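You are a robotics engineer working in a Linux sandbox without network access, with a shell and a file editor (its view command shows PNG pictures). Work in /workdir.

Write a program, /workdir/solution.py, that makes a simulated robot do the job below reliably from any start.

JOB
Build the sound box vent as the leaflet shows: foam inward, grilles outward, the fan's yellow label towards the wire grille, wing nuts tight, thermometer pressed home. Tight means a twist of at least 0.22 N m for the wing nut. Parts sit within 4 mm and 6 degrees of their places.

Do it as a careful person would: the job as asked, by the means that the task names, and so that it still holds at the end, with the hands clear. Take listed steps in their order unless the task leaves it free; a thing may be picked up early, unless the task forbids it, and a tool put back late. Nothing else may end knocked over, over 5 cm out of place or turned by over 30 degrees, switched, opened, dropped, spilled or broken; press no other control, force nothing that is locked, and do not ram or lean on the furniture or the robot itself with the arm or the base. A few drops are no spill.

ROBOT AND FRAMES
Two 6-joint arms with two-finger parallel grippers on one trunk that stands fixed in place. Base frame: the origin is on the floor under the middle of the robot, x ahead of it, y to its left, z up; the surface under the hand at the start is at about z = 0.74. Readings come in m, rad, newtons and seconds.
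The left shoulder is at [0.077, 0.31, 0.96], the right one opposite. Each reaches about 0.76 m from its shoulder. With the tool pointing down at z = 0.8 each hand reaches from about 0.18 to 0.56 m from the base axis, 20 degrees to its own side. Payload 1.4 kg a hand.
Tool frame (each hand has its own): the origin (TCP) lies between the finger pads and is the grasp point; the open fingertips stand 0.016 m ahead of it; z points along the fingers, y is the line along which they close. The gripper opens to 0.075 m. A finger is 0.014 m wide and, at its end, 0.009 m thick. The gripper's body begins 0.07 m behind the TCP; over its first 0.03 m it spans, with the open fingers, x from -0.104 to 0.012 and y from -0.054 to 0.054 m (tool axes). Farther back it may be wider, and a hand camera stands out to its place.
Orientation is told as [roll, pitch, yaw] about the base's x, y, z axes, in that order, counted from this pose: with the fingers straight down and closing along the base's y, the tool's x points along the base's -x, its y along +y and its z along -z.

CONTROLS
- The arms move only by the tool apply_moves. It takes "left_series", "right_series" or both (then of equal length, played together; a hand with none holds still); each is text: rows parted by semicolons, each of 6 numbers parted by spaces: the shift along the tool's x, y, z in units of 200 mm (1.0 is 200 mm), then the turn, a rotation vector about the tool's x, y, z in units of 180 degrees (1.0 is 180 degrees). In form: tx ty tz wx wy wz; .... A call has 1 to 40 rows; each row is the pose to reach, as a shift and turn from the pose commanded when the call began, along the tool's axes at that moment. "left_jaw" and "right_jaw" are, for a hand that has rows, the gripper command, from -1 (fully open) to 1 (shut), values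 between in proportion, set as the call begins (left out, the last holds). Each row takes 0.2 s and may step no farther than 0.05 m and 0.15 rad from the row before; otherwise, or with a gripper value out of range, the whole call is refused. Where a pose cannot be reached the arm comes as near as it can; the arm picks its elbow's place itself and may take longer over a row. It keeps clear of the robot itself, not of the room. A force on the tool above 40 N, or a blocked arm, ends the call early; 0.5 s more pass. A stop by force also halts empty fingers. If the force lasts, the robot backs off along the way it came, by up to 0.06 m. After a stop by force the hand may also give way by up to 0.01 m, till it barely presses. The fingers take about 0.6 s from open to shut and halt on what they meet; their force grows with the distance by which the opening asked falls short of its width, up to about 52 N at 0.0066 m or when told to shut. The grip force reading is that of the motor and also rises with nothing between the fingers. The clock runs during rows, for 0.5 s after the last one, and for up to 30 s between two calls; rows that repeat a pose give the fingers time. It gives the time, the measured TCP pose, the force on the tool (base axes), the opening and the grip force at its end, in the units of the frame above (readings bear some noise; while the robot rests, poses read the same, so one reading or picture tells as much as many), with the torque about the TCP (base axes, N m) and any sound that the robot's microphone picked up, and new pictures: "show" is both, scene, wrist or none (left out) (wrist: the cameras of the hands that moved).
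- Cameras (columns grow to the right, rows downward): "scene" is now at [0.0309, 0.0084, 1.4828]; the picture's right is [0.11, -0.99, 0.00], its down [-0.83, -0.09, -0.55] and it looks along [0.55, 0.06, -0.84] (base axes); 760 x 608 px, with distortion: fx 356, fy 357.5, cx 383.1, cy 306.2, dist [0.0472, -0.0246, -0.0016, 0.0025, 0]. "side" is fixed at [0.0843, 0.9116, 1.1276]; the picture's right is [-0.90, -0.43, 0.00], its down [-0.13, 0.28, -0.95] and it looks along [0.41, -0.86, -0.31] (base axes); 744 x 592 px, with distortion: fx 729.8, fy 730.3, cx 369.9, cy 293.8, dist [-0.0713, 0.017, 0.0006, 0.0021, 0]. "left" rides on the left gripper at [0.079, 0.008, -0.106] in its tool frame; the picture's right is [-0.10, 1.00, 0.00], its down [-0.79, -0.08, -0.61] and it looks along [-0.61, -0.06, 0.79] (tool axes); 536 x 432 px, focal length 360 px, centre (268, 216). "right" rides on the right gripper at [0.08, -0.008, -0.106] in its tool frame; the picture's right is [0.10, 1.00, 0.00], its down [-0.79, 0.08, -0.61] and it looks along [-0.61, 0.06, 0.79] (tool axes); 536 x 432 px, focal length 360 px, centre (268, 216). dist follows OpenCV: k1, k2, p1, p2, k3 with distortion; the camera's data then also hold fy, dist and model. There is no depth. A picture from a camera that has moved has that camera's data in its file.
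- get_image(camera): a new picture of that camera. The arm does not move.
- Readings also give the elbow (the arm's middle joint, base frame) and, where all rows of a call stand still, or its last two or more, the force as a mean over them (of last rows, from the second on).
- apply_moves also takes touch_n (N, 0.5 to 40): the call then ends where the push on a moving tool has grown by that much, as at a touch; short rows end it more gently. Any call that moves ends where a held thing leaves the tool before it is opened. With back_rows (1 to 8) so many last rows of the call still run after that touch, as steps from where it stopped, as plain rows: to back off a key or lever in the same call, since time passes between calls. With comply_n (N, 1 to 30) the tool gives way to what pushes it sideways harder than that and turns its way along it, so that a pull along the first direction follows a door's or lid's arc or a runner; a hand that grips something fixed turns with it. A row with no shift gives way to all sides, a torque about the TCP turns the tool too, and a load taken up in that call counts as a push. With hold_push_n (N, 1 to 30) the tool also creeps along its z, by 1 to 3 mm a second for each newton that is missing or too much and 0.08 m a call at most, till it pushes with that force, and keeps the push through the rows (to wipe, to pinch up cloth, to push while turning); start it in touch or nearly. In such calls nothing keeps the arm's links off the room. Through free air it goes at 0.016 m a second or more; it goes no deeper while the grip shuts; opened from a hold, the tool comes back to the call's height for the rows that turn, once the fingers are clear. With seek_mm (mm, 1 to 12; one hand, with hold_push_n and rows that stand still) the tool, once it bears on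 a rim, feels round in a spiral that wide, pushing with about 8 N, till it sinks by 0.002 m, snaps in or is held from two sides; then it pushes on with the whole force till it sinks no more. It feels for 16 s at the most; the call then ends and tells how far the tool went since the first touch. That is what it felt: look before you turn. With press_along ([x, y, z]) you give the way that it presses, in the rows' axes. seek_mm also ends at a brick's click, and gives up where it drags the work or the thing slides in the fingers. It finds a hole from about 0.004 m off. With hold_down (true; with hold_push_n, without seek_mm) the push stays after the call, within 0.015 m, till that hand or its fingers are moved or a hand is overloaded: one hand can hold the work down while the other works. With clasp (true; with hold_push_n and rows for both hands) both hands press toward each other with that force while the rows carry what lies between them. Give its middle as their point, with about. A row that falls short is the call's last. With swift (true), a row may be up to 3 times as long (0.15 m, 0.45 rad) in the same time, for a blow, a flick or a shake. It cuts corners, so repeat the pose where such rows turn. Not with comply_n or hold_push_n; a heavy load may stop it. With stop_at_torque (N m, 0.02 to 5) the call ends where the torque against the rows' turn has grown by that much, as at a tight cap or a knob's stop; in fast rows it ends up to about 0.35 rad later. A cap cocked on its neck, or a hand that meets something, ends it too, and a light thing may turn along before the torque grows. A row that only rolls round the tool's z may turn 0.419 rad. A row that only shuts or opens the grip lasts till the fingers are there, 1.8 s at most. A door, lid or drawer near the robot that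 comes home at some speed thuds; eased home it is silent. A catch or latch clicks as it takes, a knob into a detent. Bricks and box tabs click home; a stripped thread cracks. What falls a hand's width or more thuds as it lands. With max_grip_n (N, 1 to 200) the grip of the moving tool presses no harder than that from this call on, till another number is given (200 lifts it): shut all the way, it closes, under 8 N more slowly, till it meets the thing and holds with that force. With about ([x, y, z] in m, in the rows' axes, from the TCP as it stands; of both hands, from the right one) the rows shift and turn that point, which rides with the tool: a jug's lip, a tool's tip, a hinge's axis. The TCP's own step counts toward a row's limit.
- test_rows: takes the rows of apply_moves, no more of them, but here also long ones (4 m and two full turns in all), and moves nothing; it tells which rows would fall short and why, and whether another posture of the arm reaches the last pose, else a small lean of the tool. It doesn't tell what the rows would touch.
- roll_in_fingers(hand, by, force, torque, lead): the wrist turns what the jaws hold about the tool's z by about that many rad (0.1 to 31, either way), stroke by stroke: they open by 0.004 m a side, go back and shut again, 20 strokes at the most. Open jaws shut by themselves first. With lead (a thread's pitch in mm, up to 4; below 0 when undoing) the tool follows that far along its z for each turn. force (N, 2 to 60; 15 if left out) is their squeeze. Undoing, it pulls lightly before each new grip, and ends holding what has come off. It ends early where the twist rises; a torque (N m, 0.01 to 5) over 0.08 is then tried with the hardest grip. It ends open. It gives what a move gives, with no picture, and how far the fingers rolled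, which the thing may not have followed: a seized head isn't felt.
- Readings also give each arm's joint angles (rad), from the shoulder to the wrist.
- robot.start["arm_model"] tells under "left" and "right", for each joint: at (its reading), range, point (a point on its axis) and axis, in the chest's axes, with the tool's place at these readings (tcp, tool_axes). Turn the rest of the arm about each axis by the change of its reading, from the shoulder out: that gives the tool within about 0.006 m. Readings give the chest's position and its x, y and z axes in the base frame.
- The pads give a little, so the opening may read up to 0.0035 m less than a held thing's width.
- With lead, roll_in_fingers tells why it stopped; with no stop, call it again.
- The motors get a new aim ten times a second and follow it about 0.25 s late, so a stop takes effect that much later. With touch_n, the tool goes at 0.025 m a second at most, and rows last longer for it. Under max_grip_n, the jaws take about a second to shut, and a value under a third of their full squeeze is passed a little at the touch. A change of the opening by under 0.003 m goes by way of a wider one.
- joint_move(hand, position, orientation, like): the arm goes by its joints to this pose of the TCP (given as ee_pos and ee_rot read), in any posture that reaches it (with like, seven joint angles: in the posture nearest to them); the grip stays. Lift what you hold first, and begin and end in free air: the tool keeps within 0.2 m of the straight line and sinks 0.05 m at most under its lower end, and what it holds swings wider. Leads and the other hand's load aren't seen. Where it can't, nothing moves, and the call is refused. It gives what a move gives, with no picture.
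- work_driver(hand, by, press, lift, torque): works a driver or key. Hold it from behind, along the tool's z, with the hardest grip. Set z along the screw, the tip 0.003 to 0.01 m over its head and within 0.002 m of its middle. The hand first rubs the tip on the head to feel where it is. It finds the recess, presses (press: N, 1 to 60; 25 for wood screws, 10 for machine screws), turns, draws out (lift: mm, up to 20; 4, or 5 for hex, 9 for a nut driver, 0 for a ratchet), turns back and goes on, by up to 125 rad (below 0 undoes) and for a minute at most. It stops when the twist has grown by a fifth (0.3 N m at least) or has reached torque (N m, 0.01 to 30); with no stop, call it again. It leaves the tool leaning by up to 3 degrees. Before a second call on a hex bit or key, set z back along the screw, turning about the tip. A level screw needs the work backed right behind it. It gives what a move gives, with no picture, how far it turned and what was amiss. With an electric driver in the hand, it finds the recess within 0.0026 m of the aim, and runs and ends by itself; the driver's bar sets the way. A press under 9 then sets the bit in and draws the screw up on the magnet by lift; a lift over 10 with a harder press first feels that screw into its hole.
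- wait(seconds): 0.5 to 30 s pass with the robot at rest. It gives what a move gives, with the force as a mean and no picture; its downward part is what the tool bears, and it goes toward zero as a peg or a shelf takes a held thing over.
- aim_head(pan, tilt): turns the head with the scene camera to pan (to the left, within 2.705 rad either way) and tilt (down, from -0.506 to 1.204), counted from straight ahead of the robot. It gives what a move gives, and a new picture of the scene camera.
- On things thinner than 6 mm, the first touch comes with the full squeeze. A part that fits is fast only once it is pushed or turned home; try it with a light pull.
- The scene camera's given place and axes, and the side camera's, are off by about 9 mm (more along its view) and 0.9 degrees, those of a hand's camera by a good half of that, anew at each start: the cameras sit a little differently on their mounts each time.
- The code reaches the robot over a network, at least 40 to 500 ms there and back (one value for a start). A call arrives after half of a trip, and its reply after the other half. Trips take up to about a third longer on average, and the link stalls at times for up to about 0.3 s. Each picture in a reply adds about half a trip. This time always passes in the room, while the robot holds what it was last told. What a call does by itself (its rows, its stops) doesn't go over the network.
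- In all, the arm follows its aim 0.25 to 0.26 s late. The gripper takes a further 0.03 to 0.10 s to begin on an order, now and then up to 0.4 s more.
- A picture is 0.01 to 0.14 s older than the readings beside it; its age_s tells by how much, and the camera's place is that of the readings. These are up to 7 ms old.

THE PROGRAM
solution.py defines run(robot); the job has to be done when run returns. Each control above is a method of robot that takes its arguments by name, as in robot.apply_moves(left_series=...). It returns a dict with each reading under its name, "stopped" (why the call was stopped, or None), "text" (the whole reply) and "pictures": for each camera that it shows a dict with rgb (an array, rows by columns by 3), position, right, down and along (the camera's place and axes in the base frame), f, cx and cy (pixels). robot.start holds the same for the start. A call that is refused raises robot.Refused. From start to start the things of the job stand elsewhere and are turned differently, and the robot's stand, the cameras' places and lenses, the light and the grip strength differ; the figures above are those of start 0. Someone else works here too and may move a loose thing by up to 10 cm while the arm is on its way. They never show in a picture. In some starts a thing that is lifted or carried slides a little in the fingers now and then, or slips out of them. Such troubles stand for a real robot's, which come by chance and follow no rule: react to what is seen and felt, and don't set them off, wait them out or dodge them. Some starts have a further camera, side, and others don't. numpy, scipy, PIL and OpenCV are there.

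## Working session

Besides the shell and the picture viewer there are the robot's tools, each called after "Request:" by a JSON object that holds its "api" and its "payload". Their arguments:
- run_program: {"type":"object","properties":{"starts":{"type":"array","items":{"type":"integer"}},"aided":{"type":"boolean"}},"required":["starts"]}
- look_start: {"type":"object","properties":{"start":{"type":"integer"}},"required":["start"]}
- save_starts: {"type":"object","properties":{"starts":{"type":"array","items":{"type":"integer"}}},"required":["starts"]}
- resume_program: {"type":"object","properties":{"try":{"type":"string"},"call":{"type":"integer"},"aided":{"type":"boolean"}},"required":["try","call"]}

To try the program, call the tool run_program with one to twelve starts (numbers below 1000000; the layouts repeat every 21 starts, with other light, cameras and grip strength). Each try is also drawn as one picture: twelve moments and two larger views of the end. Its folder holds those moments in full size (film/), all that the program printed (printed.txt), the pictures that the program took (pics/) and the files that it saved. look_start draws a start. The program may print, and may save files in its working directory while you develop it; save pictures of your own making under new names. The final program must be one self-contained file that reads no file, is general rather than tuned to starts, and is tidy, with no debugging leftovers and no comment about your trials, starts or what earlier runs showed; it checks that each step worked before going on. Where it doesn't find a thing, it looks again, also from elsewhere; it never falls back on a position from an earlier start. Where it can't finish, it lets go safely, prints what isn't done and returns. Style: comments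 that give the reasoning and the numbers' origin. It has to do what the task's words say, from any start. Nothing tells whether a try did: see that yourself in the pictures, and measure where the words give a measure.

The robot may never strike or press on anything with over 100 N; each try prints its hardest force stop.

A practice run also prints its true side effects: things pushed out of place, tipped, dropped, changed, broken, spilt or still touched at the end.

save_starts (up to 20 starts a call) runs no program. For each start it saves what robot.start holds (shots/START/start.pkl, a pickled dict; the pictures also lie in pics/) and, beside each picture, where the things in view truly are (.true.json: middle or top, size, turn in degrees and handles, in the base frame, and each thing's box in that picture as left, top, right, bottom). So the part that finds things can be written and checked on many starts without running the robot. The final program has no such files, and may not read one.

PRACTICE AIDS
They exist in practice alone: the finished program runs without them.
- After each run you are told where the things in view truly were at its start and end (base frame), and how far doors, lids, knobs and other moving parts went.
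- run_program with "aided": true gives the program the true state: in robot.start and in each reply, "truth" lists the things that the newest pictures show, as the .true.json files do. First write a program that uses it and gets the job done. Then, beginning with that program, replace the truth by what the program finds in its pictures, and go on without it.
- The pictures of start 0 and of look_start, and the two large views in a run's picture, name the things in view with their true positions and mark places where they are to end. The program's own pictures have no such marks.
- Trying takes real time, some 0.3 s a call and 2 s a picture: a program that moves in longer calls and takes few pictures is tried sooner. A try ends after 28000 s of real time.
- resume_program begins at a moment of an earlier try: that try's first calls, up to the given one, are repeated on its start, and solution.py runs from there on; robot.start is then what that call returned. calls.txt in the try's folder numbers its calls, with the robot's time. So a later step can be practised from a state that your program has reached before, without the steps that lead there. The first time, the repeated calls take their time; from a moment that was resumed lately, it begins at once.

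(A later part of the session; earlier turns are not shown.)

```bash
cd /workdir; export OMP_NUM_THREADS=1 OPENBLAS_NUM_THREADS=1; for r in $(grep -l "plan lid" runs/*/out.txt | grep -v 029_); do echo "## $r"; awk '/plan lid/{f=1} /plan buffer|plan thermo/{f=0} f' $r | sed 's/^ *//' | grep -v "^@\|confirm\|^File\|^\^" | cut -c1-120 | head -24; done 2>/dev/null | head -100; sed -n '/def find/,/def read_marks\|def survey/p' dev/k4.py
```

```text
## runs/016_start24/out.txt
plan lid ((left [-3.0 -1.1 26.6] [0.0 0.2 -1.0] 1)) 27.04 3
glance left 0.26 0.66 [-0.9 5.7 1.0] [-0.4 0.4 -0.0]
width 0.0246 0.02312 grip off [1.1 -2.6 -5.2] [0.4 0.0 0.1]
glance left 0.39 0.53 [-2.9 2.3 2.0] [0.0 0.1 0.0]
truth lid [546.0 103.0 755.0] -89.00 0 belief off [12.8 1.6 -0.7]
plan lid ((left [-3.0 0.0 28.0] [0.4 0.0 -0.9] 1)) 3.13 2
loosened after 0.50
glance left 0.49 0.50 [0.7 -0.1 0.5] [-0.3 0.5 0.1]
find lid False 1.92 (0.32 136898.58 59883.52) (1.29 1.17 1.66 1.01 1.92 1.91) 10224 [558.3 168.3 754.2] [-0.0 -0.0 1.0] 
truth lid [546.0 103.0 755.0] -89.00 0 belief off [12.3 65.3 -0.8]
TROUBLE no way to bring the lid 417
glance left 0.33 0.53 [-1.2 -0.2 0.3] [0.3 0.1 -0.0]
find lid False 2.81 (0.60 141870.73 60414.12) (2.16 2.74 2.13 0.86 1.72 2.81) 8880 [558.7 104.5 754.7] [0.0 -0.0 1.0] -8
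truth lid [546.0 103.0 755.0] -89.00 0 belief off [12.7 1.5 -0.3]
plan lid ((left [-3.0 0.0 28.0] [0.4 0.0 -0.9] 1)) 3.06 2
glance left 0.31 0.71 [-1.1 2.2 1.1] [0.3 0.1 0.3]
width 0.0215 0.0204 grip off [-0.2 0.6 -0.9] [-0.2 0.0 -0.2]
glance left 0.37 0.74 [-0.6 0.0 -0.6] [0.2 -0.1 -0.2]
loosened after 0.43
glance right 0.48 0.43 [0.0 0.0 0.0] [0.0 0.0 0.0]
loosened after 0.44
glance right 0.45 0.43 [0.0 0.0 0.0] [0.0 0.0 0.0]
down [-1.4 -1.4 13.7] [-0.7 0.7 0.1] [0.3 -0.5 -2.0]
down [-0.5 0.6 -2.3] [-0.5 0.2 -0.0] [-1.0 0.9 4.8]
## runs/020_start45/out.txt
plan lid ((left [-3.0 0.0 28.0] [0.5 0.0 -0.8] 1)) 3.31 2 0
plan lid ((left [-3.0 0.0 28.0] [0.5 0.0 -0.8] 1)) 3.31 2 0
glance left 0.32 0.61 [-1.1 12.7 -0.2] [0.8 -0.1 0.6]
TROUBLE out of reach 218
loosened after 0.48 0.48
glance left 0.50 0.48 [-6.3 0.9 -0.8] [0.1 0.8 -0.0]
find lid False 2.83 (0.67 146567.48 69921.69) (3.33 3.05 1.86 1.97 3.25) 9937 [597.2 102.6 754.1] [0.0 -0.0 1.0] -89.91
truth lid [590.0 100.0 755.0] -90.00 0 belief off [7.2 2.6 -0.9]
TROUBLE no way to bring the lid 222
find rack False 1.43 (0.37 22432.36 16155.80) (1.93 -0.33 0.37 -0.13) 2545 [485.9 392.4 749.1] [0.0 -0.0 1.0] -0.02049
find tray False 1.32 (0.34 14301.75 10262.27) (1.82 1.30 1.05 1.02 1.25 1.51 1.17) 7921 [403.1 -202.7 758.7] [0.0 -0.0 1
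find floor False 1.34 (0.28 26483.18 16542.33) (1.84 1.44 1.11 0.90 1.65) 6481 [392.3 104.7 806.3] [0.0 0.0 1.0] -89.83
find lid False 1.79 (0.50 8482.88 6402.34) (2.29 2.02 0.79 0.81 2.23) 6673 [596.8 102.4 754.1] [0.0 -0.0 1.0] -89.94
loosened after 0.49 0.48
glance left 0.59 0.49 [0.3 -2.5 0.5] [-0.0 -0.1 0.1]
find lid False 2.88 (0.70 120580.45 56848.94) (3.38 3.05 2.02 2.03 3.26) 10033 [597.6 102.9 754.2] [0.0 -0.0 1.0] -89.93
truth lid [590.0 100.0 755.0] -90.00 0 belief off [7.6 2.9 -0.8]
TROUBLE no way to bring the lid 226
== FAILED 5 no way to bring the lid
== step 6 (0) call 226 cpu 155.36 t 567.60
## runs/023_start108/out.txt
plan lid ((left [-5.1 -1.1 26.5] [0.1 0.2 -1.0] 1)) 27.10 2 0
glance left 0.36 0.75 [-1.8 6.2 1.4] [-0.3 0.2 0.1]
width 0.0249 0.02312 grip off [0.9 -1.1 -5.5] [0.0 0.1 -0.0]
glance left 0.49 0.70 [-3.4 -3.6 2.7] [0.1 0.3 -0.1]
truth lid [549.0 105.0 755.0] -89.00 0 belief off [14.4 15.6 -0.7]
plan lid ((left [-3.0 0.0 28.0] [0.4 0.0 -0.9] 1)) 3.41 2 0
plan lid ((left [-3.0 0.0 28.0] [0.4 0.0 -0.9] 1)) 3.41 2 0
glance left 0.45 0.72 [-1.6 4.1 1.3] [0.2 0.1 0.3]
width 0.0215 0.0204 grip off [0.8 -1.4 -0.1] [0.3 0.2 0.4]
glance left 0.50 0.81 [-0.7 0.0 -0.8] [0.2 -0.2 -0.2]
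glance right 0.56 0.58 [-4.6 0.1 2.2] [-0.5 0.6 0.7]
aim [0.2 1.3 -1.4] [0.0 -0.3 -0.1]
aim [-0.8 0.1 -3.3] [-0.4 -0.1 0.3]
aim [1.2 1.5 -1.8] [-0.0 -0.6 -0.3]
down 21.06 [-1.3 -1.0 21.1] [-0.2 0.5 -0.1] [0.2 0.5 -1.4]
down -0.81 [0.2 -1.3 -0.8] [-0.0 0.0 -0.2] [0.6 1.9 2.5]
glance left 0.48 0.82 [0.5 -0.0 -0.9] [-0.0 -0.0 -0.0]
lies [0.0 0.0 -0.6] [0.0 -0.1 -0.0]
truth lid [356.0 94.0 858.0] -93.00 0 belief off [15.7 11.9 -0.4]
== step 13 (0) call 368 cpu 159.20 t 810.30
## runs/023_start119/out.txt
plan lid ((right [-0.9 -2.8 28.0] [-0.1 0.3 -0.9] 1)) 26.43 2 0
glance right 0.40 0.79 [-0.6 -6.8 0.5] [0.2 0.2 0.2]
width 0.0269 0.02527 grip off [0.3 0.8 -8.5] [0.8 0.3 0.1]
glance right 0.51 0.74 [-2.3 -2.7 -0.4] [-0.1 0.3 -0.1]
truth lid [543.0 -90.0 755.0] -91.00 0 belief off [-5.0 2.4 -1.1]
plan lid ((right [-3.0 0.0 28.0] [-0.3 -0.0 -1.0] 1)) 3.22 2 0
plan lid ((right [-3.0 0.0 28.0] [-0.3 -0.0 -1.0] 1)) 3.22 2 0
glance right 0.40 0.75 [5.3 1.4 0.9] [-0.0 0.3 0.2]
width 0.0215 0.0204 grip off [-0.7 0.8 -0.3] [-0.0 0.1 -0.2]
glance right 0.41 0.91 [-0.7 -0.9 -1.7] [0.4 -0.2 -0.0]
glance left 0.56 0.52 [1.1 -2.4 -0.4] [0.0 0.7 0.3]
aim [-0.6 -0.6 -1.4] [-0.2 0.4 -0.1]
aim [-1.1 -0.6 -0.4] [-0.2 0.1 0.0]
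aim [-1.3 -0.0 -0.3] [0.0 0.2 -0.1]
down 15.96 [1.4 -0.7 16.0] [-0.8 -0.6 0.1] [-0.1 0.8 -1.4]
down -1.43 [-0.8 0.4 -1.4] [-1.2 -0.0 -0.1] [-1.8 0.0 4.6]
glance right 0.39 0.85 [1.4 1.5 -1.1] [-0.2 0.5 -0.2]
lies [-0.1 0.1 -1.0] [0.1 -0.2 -0.1]
truth lid [355.0 -89.0 859.0] -91.00 0 belief off [-5.8 0.0 -0.9]
== step 13 (0) call 616 cpu 226.20 t 1404.40
## runs/026_start156/out.txt
plan lid ((right [-3.0 0.0 32.0] [-0.4 -0.0 -0.9] floor365,-80,-86)) 5.61 2 8.00
plan lid ((right [-3.0 0.0 32.0] [-0.4 -0.0 -0.9] floor365,-80,-86)) 5.61 2 8.00
glance right 0.42 0.78 [0.0 -1.5 0.1] [0.4 -0.0 0.0]
width 0.0222 0.0204 grip off [0.6 -0.2 0.4] [-0.1 0.1 -0.0]
loosened after 0 0
glance right 0.46 0 [0.0 0.0 0.0] [0.0 0.0 0.0]
glance left 0.50 0.58 [-0.5 -1.7 -2.5] [-0.5 0.3 -0.0]
aim [-2.0 -0.6 -3.4] [0.5 -0.6 0.2]
aim [-1.3 -0.4 -5.1] [0.9 -0.2 0.5]
aim [0.0 -2.1 -4.0] [0.2 -0.8 0.2]
down 22.85 [1.7 -0.7 22.8] [-0.3 -0.7 -0.1] [0.6 0.1 -0.6]
    def find_table(self, picture):
        green = cv2.morphologyEx((picture.suits[..., GREEN] > 0.6).astype(np.uint8), cv2.MORPH_OPEN, np.ones((3, 3)))
        _, labels, stats, _ = cv2.connectedComponentsWithStats(cv2.dilate(green, np.ones((25, 25))))
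        # The rim is drawn in by 5 px (12 mm), about what the camera's own error may put it out by.
        green = cv2.erode(green, np.ones((11, 11))) * (labels == 1 + stats[1:, cv2.CC_STAT_AREA].argmax())
        pixels = np.argwhere(green)[::3, ::-1]
        rim = cv2.approxPolyDP(cv2.convexHull(pixels.astype(np.int32)), 2, True)[:, 0]
        self.rim = picture.rays(rim.astype(float)) @ picture.camera.pose[:3, :3]
        self.place_table()

    def place_table(self):
        """Lay the rim on the table's plane, by what is now known of the head camera's pose."""
        eye, rays = self.rig.head.pose[:3, 3], self.rim @ self.rig.head.pose[:3, :3].T
        self.outline = (eye + rays * (TABLE_Z - eye[2]) / np.minimum(rays[:, 2:], -1e-3))[:, :2]
        corners = np.array([[x, y, z] for x, y in self.outline / MM for z in (-30, 0)], float)
        self.table.shape = Shape((GREEN, corners))

    def on_table(self, spots, margin):
        """Which of the spots lie that far within the table's rim."""
        sides = self.table.shape.planes[np.abs(self.table.shape.planes[:, 2]) < 0.5]
        return (spots[..., :2] @ sides[:, :2].T + sides[:, 3]).max(-1) < -margin

    def ground(self, spots, without=None):
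        """The height of the table, or of the board that lies there, at each spot."""
        level = np.full(len(spots), TABLE_Z)
        for board in self.at_rest([without]):
            if board.name in BOARDS:
                corners = board.shape.corners[:8]
                local = carry(inv(board.pose), np.insert(spots, 2, board.pose[2, 3], axis=1))[:, :2]
                over = ((local > corners.min(0)[:2]) & (local < corners.max(0)[:2])).all(1)
                level = np.where(over, np.maximum(level, board.pose[2, 3] + corners[:, 2].max()), level)
        return level

    def slots(self, kind):
        """The slots, as (board, pose on it), in which a panel of this kind can stand."""
        rack, floor = self.things["rack"][0], self.things["floor"][0]
        if kind == "wall":
            found = [(rack, at) for at in RACKED[kind]] + [(floor, at) for at in SEATS[kind]]
        elif kind == "fan":
            found = [(floor, at) for at in SEATS[kind]]
        else:
            found = [(rack, at) for at in RACK_BAFFLES + RACKED["filter"] + RACKED["louvre"] + RACKED["grille"]]
            found += [(floor, at) for at in SEATS[kind] + [(x, y, 0) for x in (-30, 0, 30) for _, y, _ in SEATS["wall"]]]
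        return [(board, place(*at) @ place(0, 0, a)) for board, at in found for a in (0, 180)]

    def odd_spots(self, picture, thing):
        """Spots on the table under pixels that have the thing's colour and that nothing known accounts for."""
        material, height, step = SIGNS[thing.name]
        mask = cv2.morphologyEx((picture.suits[..., material] > 0.5).astype(np.uint8), cv2.MORPH_OPEN, np.ones((3, 3)))
        pixels, found = np.argwhere(mask)[:, ::-1], []
        hidden = [node for node in self.world.nodes if thing in node.line]
        levels = np.unique(self.ground(patch(self.outline.mean(0), 0.8, 0.08), thing).round(2))
        for level in [TABLE_Z] if thing.name in BOARDS + ("leaflet",) else levels:
            z = level + height * MM
            spots = np.unique(np.round(self.on_level(picture, pixels, z) / (step * MM)), axis=0) * step * MM
            spots = spots[self.on_table(spots, -0.005)]
            if thing.name not in BOARDS + ("leaflet",):
                spots = spots[np.abs(self.ground(spots, thing) - level) < 0.007]
            if thing.name == "thermometer":
                # The leaflet is as white as the dial, and its outline is known only roughly.
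                leaflet = self.things["leaflet"][0]
                spots = spots[(np.abs(carry(inv(leaflet.pose), np.insert(spots, 2, z, axis=1))[:, :2]) > [0.025, 0.26]).any(1)]
            seen = picture.project(np.insert(spots, 2, z, axis=1))
            known = self.world.cast(picture.camera.pose[:3, 3], picture.rays(seen), hidden)[2]
            found.append(spots[picture.suit(seen, known) < 0.5])
        return np.vstack(found)

    def find(self, picture, thing, near=None, seats=(), avoid=(), askew=False):
        """Find a thing, with what rides on it, anywhere or within 15 cm of a point, but not at the points to avoid.
        It may lie in one of the seats, or (askew) lean on something. Returns the match's merit."""
        kind, shape, spots = thing.name, thing.shape, self.odd_spots(picture, thing)
        board = kind in BOARDS + ("leaflet",)
        if near is not None:
            spots = np.vstack([spots[np.linalg.norm(spots - near[:2], axis=1) < 0.15], patch(near, 0.01, 0.01)])
        poses = sweep(attitudes(kind), spots, np.arange(0, 360, 360 if kind == "buffer" and not askew else 7.5 if board else 15) * DEG)
        if not board:
            poses[:, :2, 3] -= carry(poses, shape.centre)[:, :2] - poses[:, :2, 3]
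            poses[:, 2, 3] += self.ground(carry(poses, shape.centre)[:, :2], thing) - TABLE_Z
        slots = (self.slots(kind) if kind in SEATS else []) + [(seat.parent, seat.T) for seat in seats]
        likely = np.array([holder.pose @ T for holder, T in slots] + [thing.pose])
        likely = likely[(likely[:, 2, 3] > 0) & (near is None or np.linalg.norm(likely[:, :2, 3] - near[:2], axis=1) < 0.15)]
        poses = np.vstack([poses, likely])
        centres = carry(poses, shape.centre)

        def prior(T):
            """A thing mostly rests in its usual way, best of all in a slot or where it was, and near the board that it comes on."""
            at, upright = carry(T, shape.centre), T[:, 2, 2]
            known = (np.linalg.norm(at[:, None] - carry(likely, shape.centre), axis=2) < 0.016) & (
                np.abs(np.abs(T[:, None, 2, :3]) - np.abs(likely[:, 2, :3])).max(2) < 0.3) & (upright[:, None] * likely[:, 2, 2] > -0.5)
            sunk = carry(T, shape.corners)[..., 2].min(1) < self.ground(at[:, :2], thing) - 0.006
            bonus = np.where(known.any(1), 0.5, 0.3 * (upright > 0.9) * (kind != "thermometer") - 0.5 * (upright < -0.9) - 0.5 * sunk * (kind in SEATS))
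            if kind in COMES_ON and near is None:
                bonus -= np.clip(8 * (np.linalg.norm(at - middle(self.things[COMES_ON[kind]][0]), axis=1) - 0.28), 0, 1)
            return bonus

        # No guess may lie within another thing, or a seated panel would be taken for its lost twin.
        free = np.all([node.shape.distance(carry(inv(node.pose), centres)) > 0.002 for node in self.at_rest([thing]) if not board]
                      + [np.linalg.norm(centres - point, axis=1) > 0.06 for point in avoid] + [centres[:, 2] > 0], 0)
        if not free.any():
            return 0
        riders = {node: node.shape for node in self.at_rest() if node.parent is thing}
        thing.shape = Shape(*shape.solids, *[solid for node in riders for solid in node.shape.moved(node.T)])
        for node in riders:
            node.shape = None
        sigma = spread(8, 0.3, 0.05, 2.5) if board else spread(0.6 * SIGNS[kind][2], 0.5, 0.3, 8)
        if kind == "thermometer" or askew and not board:
            sigma = spread(0.6 * SIGNS[kind][2], 1 + 60 * shape.radius, 7, 8)
        merit = hunt(self.world, picture, thing, poses[free], sigma, 6 if near is None else 4, prior, twins(kind))
        for node, own in {**riders, thing: shape}.items():
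            node.shape = own
        self.read_marks(picture, thing)
        if kind == "thermometer":
            # It is round, so its x axis may as well be level.
            thing.T = thing.T @ flat_pose(0, 0, 0, math.atan2(-thing.pose[2, 0], thing.pose[2, 1]))
        fitting = [(holder, T) for holder, T in slots if sits(thing, holder.pose @ T, spread(6, 3, 5, 8))]
        if fitting:
            thing.put(*fitting[-1], SEATED)
        elif not board:
            # What reaches into another part has most likely borrowed that part's edges.
            others = boxes([(node.pose, node.shape) for node in self.at_rest([thing]) if node.name not in BOARDS])
            merit -= 1.0 * (clearance(boxes([(thing.pose[None], shape)]), others)[0] < -0.005)
        say("   find", kind, bool(thing.parent), merit, *self.world.note, len(poses), middle(thing) * 1e3, thing.pose[:3, 2], yaw_of(thing.pose) / DEG)
        return merit

    def read_marks(self, picture, thing):
```

```bash
cd /workdir; sed -n '1,/def find_table/p' dev/k4.py; sed -n '/def read_marks/,$p' dev/k4.py; cat dev/k2.py
```

```text
# ---------------------------------------------------------------------------------------------
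# Finding the things.

def sweep(attitudes, spots, yaws):
    """Every attitude (a pose at the table's origin), at every spot (x, y), turned by every yaw."""
    turned = (pose(R=turn(2, np.asarray(yaws, float)))[:, None] @ np.array(attitudes)).reshape(-1, 4, 4)
    return (pose(np.insert(np.asarray(spots, float), 2, 0, axis=1))[:, None] @ turned).reshape(-1, 4, 4)


def patch(middle, radius, step):
    line = np.arange(-round(radius / step), round(radius / step) + 1) * step
    grid = np.stack(np.meshgrid(line, line), -1).reshape(-1, 2)
    return grid[np.linalg.norm(grid, axis=1) <= radius + 1e-6] + middle[:2]


def resting(shape, R, level):
    """The pose with attitude R at which a shape's lowest corner lies at the given level."""
    return pose([0, 0, level - (shape.corners @ R.T)[:, 2].min()], R)


# How things can come to lie, other than upright: turns about their x and y axes (degrees).
FACE_DOWN, FACE_UP, ON_END, ON_OTHER_END = (-90, 0), (90, 0), (0, 90), (0, -90)
LYING = dict(baffle=[FACE_UP, ON_END], filter=[FACE_UP, ON_END], louvre=[FACE_UP, FACE_DOWN, ON_END, ON_OTHER_END],
             grille=[FACE_UP, FACE_DOWN, ON_END, ON_OTHER_END], wall=[FACE_UP, FACE_DOWN], fan=[FACE_UP, FACE_DOWN],
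             buffer=[(90, 0)], nut=[(90, 0), (122, 0)], thermometer=[(a, 0) for a in (92, 60, 35, 10, 180)])


def attitudes(kind, level=TABLE_Z):
    """The ways in which a thing can rest on a flat surface; the first is the usual one."""
    if kind == "leaflet":
        return [pose([0, 0, level], turn(1, LEAFLET_LEAN))]
    ways = [(0, 0)] * (kind != "thermometer") + LYING.get(kind, [])
    return [resting(SHAPES[kind], turn(0, a * DEG) @ turn(1, b * DEG), level) for a, b in ways]


# The table as a half-space, and the plate that carries the arms (measured from the side camera's pictures).
GROUND = Shape(box(GREEN, 4000, 4000, (-200, 0)), box(OTHER, (-100, 158), 1040, (75, 153)))
SEATED = spread(0.4, 0.2, 0.7, 0.6)
NOWHERE = up(-5)
BOARDS = ("rack", "tray", "floor", "lid")
COMES_ON = dict(baffle="rack", fan="tray", thermometer="tray")
# What gives a thing away in a picture: a material, about how high that lies (mm), and how finely to search (mm).
SIGNS = dict(rack=(BLUE, 60, 12), leaflet=(PAPER, 0, 25), tray=(WOOD, 38, 15), floor=(WOOD, 18, 15), lid=(WOOD, 9, 15),
             fan=(DARK, 35, 12), baffle=(DARK, 40, 8), filter=(BLUE, 30, 10), louvre=(WOOD, 20, 12), grille=(WOOD, 20, 12),
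             wall=(WOOD, 20, 15), buffer=(DARK, 7, 4), nut=(CHROME, 8, 4), thermometer=(CHROME, 15, 6))


def about(point, axis, degrees):
    return pose(point) @ pose(R=turn(axis, np.array(degrees) * DEG)) @ pose(-point)


def twins(kind):
    """The turns that leave a thing looking nearly as it did: in a panel's plane, and end for end."""
    centre = SHAPES[kind].centre
    if kind == "leaflet":
        # Its printed lines also pass for its edges, so it is tried farther along them.
        return [flat_pose(0, step * np.array([-2, -1, 1, 2]), 0, 0) for step in (0.025, 0.008)]
    found = [about(centre, 2, (90, 180, 270) if kind == "tray" else (180,))] * (kind in ("tray", "floor", "lid", *SEATS))
    if kind in SEATS and kind != "fan":
        found.insert(0, about(np.array([0, 0, TALL * MM / 2]), 1, (180,) if kind in ("baffle", "wall") else (90, 180, 270)))
    return found


def middle(thing):
    return carry(thing.pose, thing.shape.centre)


def sits(thing, T, within):
    """Whether a thing is that near the pose T; how a round one is turned, or a two-faced one, does not matter."""
    off = gap(T, thing.pose)
    if thing.name in ("baffle", "filter") and T[:3, 1] @ thing.pose[:3, 1] < 0:
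        off = gap(T @ place(0, 0, 180), thing.pose)
    if thing.name in ("buffer", "nut", "thermometer"):
        off[3:] = np.linalg.norm(T[:3, 2] - thing.pose[:3, 2]), 0, 0
    return (np.abs(off) < within).all()


class Room:
    def __init__(self, rig):
        self.rig, self.world, self.things = rig, rig.world, {}
        self.table = Node(self.world, "table", None, up(TABLE_Z))

    def add(self, kind, parent=None, T=None, sigma=None):
        thing = Node(self.world, kind, parent, NOWHERE if T is None else T, sigma, SHAPES[kind])
        # What does not ride on a board has to be seen from close by before it is taken.
        thing.sure = parent is not None
        self.things.setdefault(kind, []).append(thing)
        return thing

    def at_rest(self, without=()):
        return [thing for things in self.things.values() for thing in things
                if thing.name != "leaflet" and not any(node in without for node in thing.line)]

    def obstacles(self, without=(), arm=None):
        """The boxes of the table, of all things but these and what rides on them, and of an arm."""
        frames, half = boxes([(up(TABLE_Z), GROUND)] + [(thing.pose, thing.shape) for thing in self.at_rest(without) + self.things["leaflet"]])
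        if arm:
            more = arm.boxes(arm.q)
            frames, half = np.vstack([frames, more[0]]), np.vstack([half, more[1] + 0.01])
        return frames, half

    def on_level(self, picture, pixels, z):
        origin, rays = picture.camera.pose[:3, 3], picture.rays(np.asarray(pixels, float))
        return (origin + rays * (z - origin[2]) / np.minimum(rays[:, 2:], -1e-3))[:, :2]

    def find_table(self, picture):
    def read_marks(self, picture, thing):
        """Make sure which way round a thing lies whose outline hardly tells. False if the picture does not show it."""
        read = {"fan": self.read_label, "lid": self.read_hole}.get(thing.name)
        return not read or read(picture, thing)

    def read_label(self, picture, fan):
        """Turn the fan's pose round if the colour of its hub says so. False if the hub does not show well."""
        eye = picture.camera.pose[:3, 3]
        facing = unit(eye - middle(fan)) @ fan.pose[:3, 1]
        hub = fan.shape.centre + np.insert(patch(np.zeros(2), 0.009, 0.003), 1, math.copysign(0.0125, facing), axis=1)
        pixels = picture.project(carry(fan.pose, hub))
        shows = picture.inside(pixels) & (self.world.cast(eye, picture.rays(pixels))[1] == self.world.nodes.index(fan))
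        if abs(facing) < 0.3 or shows.mean() < 0.7:
            return False
        if (picture.suit(pixels[shows], YELLOW).mean() > 0.3) != (facing > 0):
            fan.put(fan.parent, fan.T @ place(0, 0, 180), spread(2, 0.5, 0.5, 2), True)
        return True

    def read_hole(self, picture, lid):
        """Turn the lid's pose round if the thermometer's hole shows at its other end. False if that stays unclear."""
        eye, dips = picture.camera.pose[:3, 3], []
        for end in (1, -1):
            spots = carry(lid.pose, np.insert(patch(end * MM * np.array(PROBE_HOLE), 0.008, 0.001), 2, LID * MM, axis=1))
            pixels = picture.project(spots)
            shows = picture.inside(pixels) & (self.world.cast(eye, spots - eye)[0] > 0.99)
            # The hole, an eighth of this patch, takes over 35 % of the wood's red away; grain and noise under 8 %.
            red = picture.rgb[(*np.rint(pixels[shows]).astype(int).T[::-1], 0)]
            dips.append(1 - np.percentile(red, 4) / np.median(red) if shows.mean() > 0.8 else 0.2)
        self.world.dips = dips  # DEV
        if dips[1] > dips[0] + 0.12:
            lid.put(lid.parent, lid.T @ place(0, 0, 180), spread(1.5, 0.3, 0.1, 0.5), True)
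        return abs(dips[1] - dips[0]) > 0.12

    def survey(self, picture):
        """Find all things in the head's picture, the large ones first."""
        self.find_table(picture)
        for kind, contents in (("rack", RACKED), ("leaflet", {}), ("tray", ON_TRAY), ("floor", {}), ("lid", {})):
            board = self.add(kind)
            for name, places in contents.items():
                for at in places:
                    self.add(name, board, place(*at), SEATED if kind == "rack" else spread(1.5, 0.1, 0.1, 2))
            self.find(picture, board)
        for kind in ("fan", "baffle", "baffle", "baffle", "thermometer"):
            merit = self.find(picture, thing := self.add(kind))
        # The thermometer is small and mirrors the table; a weak match would only stand in the way as a phantom.
        if merit < 1.8:
            thing.put(None, NOWHERE @ self.things["tray"][0].pose, np.zeros(6))


# ---------------------------------------------------------------------------------------------
# The kit, measured from pictures (mm). A panel's origin is the middle of its shoulder, with x along it,
# z up and its marked side (grille, foam or label) towards +y; so a seated panel's origin lies on its board.

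TABLE_Z = 0.74
TALL, TAB, LID = 85, 11, 9
STUDS = [(x, y) for x in (-138, 138) for y in (-73, 73)]
STUD_TOP = 116


def slot(x, y, long, wide, across=False):
    a, b = (wide, long) if across else (long, wide)
    return box(SLOT, (x - a / 2, x + a / 2), (y - b / 2, y + b / 2), (-1, 0.02))


def panel(material, length, tab, *faces, tall=TALL):
    return Shape(box(material, length, 12, (0, tall)), box(material, tab, 12, (-TAB, 0)), *faces)


def wing(side):
    outline = [(5, 3), (5, 8.6), (9.6, 17.2), (16.8, 17.2), (18.7, 12.2), (15.1, 5.3), (9, 3)]
    return CHROME, np.array([[side * x, y, z] for x, z in outline for y in (-1.8, 1.8)], float)


# Where the leaflet puts each panel on the floor: x, y (mm) and the way its marked side faces (degrees of yaw).
SEATS = {"baffle": [(-52, 14, 90), (-2, -14, 90), (48, 14, 90)], "fan": [(98, 0, -90)], "filter": [(-100, 0, 90)],
         "louvre": [(-140, 0, 90)], "grille": [(140, 0, -90)], "wall": [(0, 56, 180), (0, -56, 0)]}
# How the kit comes on its rack, whose shallow slots hold it 2 mm high, and on its tray.
RACKED = {"filter": [(0, 0, 0, 2)], "louvre": [(-118, 0, 180, 2)], "grille": [(118, 0, 180, 2)],
          "wall": [(0, 115, 0, 2), (0, 170, 0, 2)]}
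RACK_BAFFLES = [(x, 57.3, 0, 2) for x in (-105.7, 0, 105.7)]
ON_TRAY = {kind: [(x, y, 0) for y in (82.5, 27.5, -27.5, -82.5)] for kind, x in (("buffer", -75), ("nut", -15))}
PROBE_HOLE = (72, 0)

SHAPES = {
    "floor": Shape(box(WOOD, 320, 170, (-18, 0)), slot(98, 0, 82, 27.3, True),
                   *[slot(x, y, 121.3, 13.8) for x, y, _ in SEATS["wall"]],
                   *[slot(x, y, 37.6, 13.6, True) for kind in ("baffle", "filter", "louvre", "grille") for x, y, _ in SEATS[kind]],
                   *[rod(METAL, 5.7, (0, STUD_TOP - 0.5), at, sides=8) for at in STUDS]),
    "lid": Shape(box(WOOD, 320.5, 170.5, (0.5, LID)), box(WOOD, (-49.5, 34.5), 20.4, (LID, 29)),
                 *[rod(HOLE, 8.2, (8, LID + 0.02), at, sides=8) for at in STUDS], rod(HOLE, 5.6, (8, LID + 0.02), PROBE_HOLE, sides=8)),
    "rack": Shape(box(WOOD, 332.5, (-25, 197), (-18, 0)), *[slot(x, y, 37.6, 13.6) for x, y, *_ in RACK_BAFFLES]),
    "tray": Shape(box(WOOD, 241, 231, (-37, 0))),
    "baffle": panel(WOOD, 60, 36, *[box(DARK, 58, (6 * side, 10.5 * side), (1, 82.3)) for side in (1, -1)], tall=84.3),
    "filter": panel(BLUE, 88, 36),
    "louvre": panel(WOOD, 88, 36, rod(METAL, 74, (6, 9), (0, 42), 1), rod(OTHER, 63, (-6.02, -5), (0, 42), 1)),
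    "grille": panel(WOOD, 88, 36, rod(OTHER, 72, (6, 9), (0, 42), 1), rod(OTHER, 63, (-6.02, -5), (0, 42), 1)),
    "wall": panel(WOOD, 292, 120, box(DARK, 286, (6, 10.4), (0.5, 83))),
    "fan": Shape(box(DARK, 79.8, 24.9, (-12, 67.8)), rod(YELLOW, 32, (11, 12.47), (0, 28), 1)),
    "buffer": Shape(rod(DARK, 22, (0, 8))),
    "nut": Shape(rod(CHROME, 14, (0, 9), sides=12), wing(1), wing(-1)),
    "thermometer": Shape(rod(CHROME, 39.5, (0, 11.3), sides=20), rod(DIAL, 37, (10.5, 11.32)), rod(CHROME, 4.9, (-30, 0), sides=8)),
    "leaflet": Shape(box(PAPER, 4, 414, (0, 302))),
}
LEAFLET_LEAN = 26.6 * DEG


def place(x, y, yaw=0, z=0):
    return flat_pose(x * MM, y * MM, z * MM, yaw * DEG)
```

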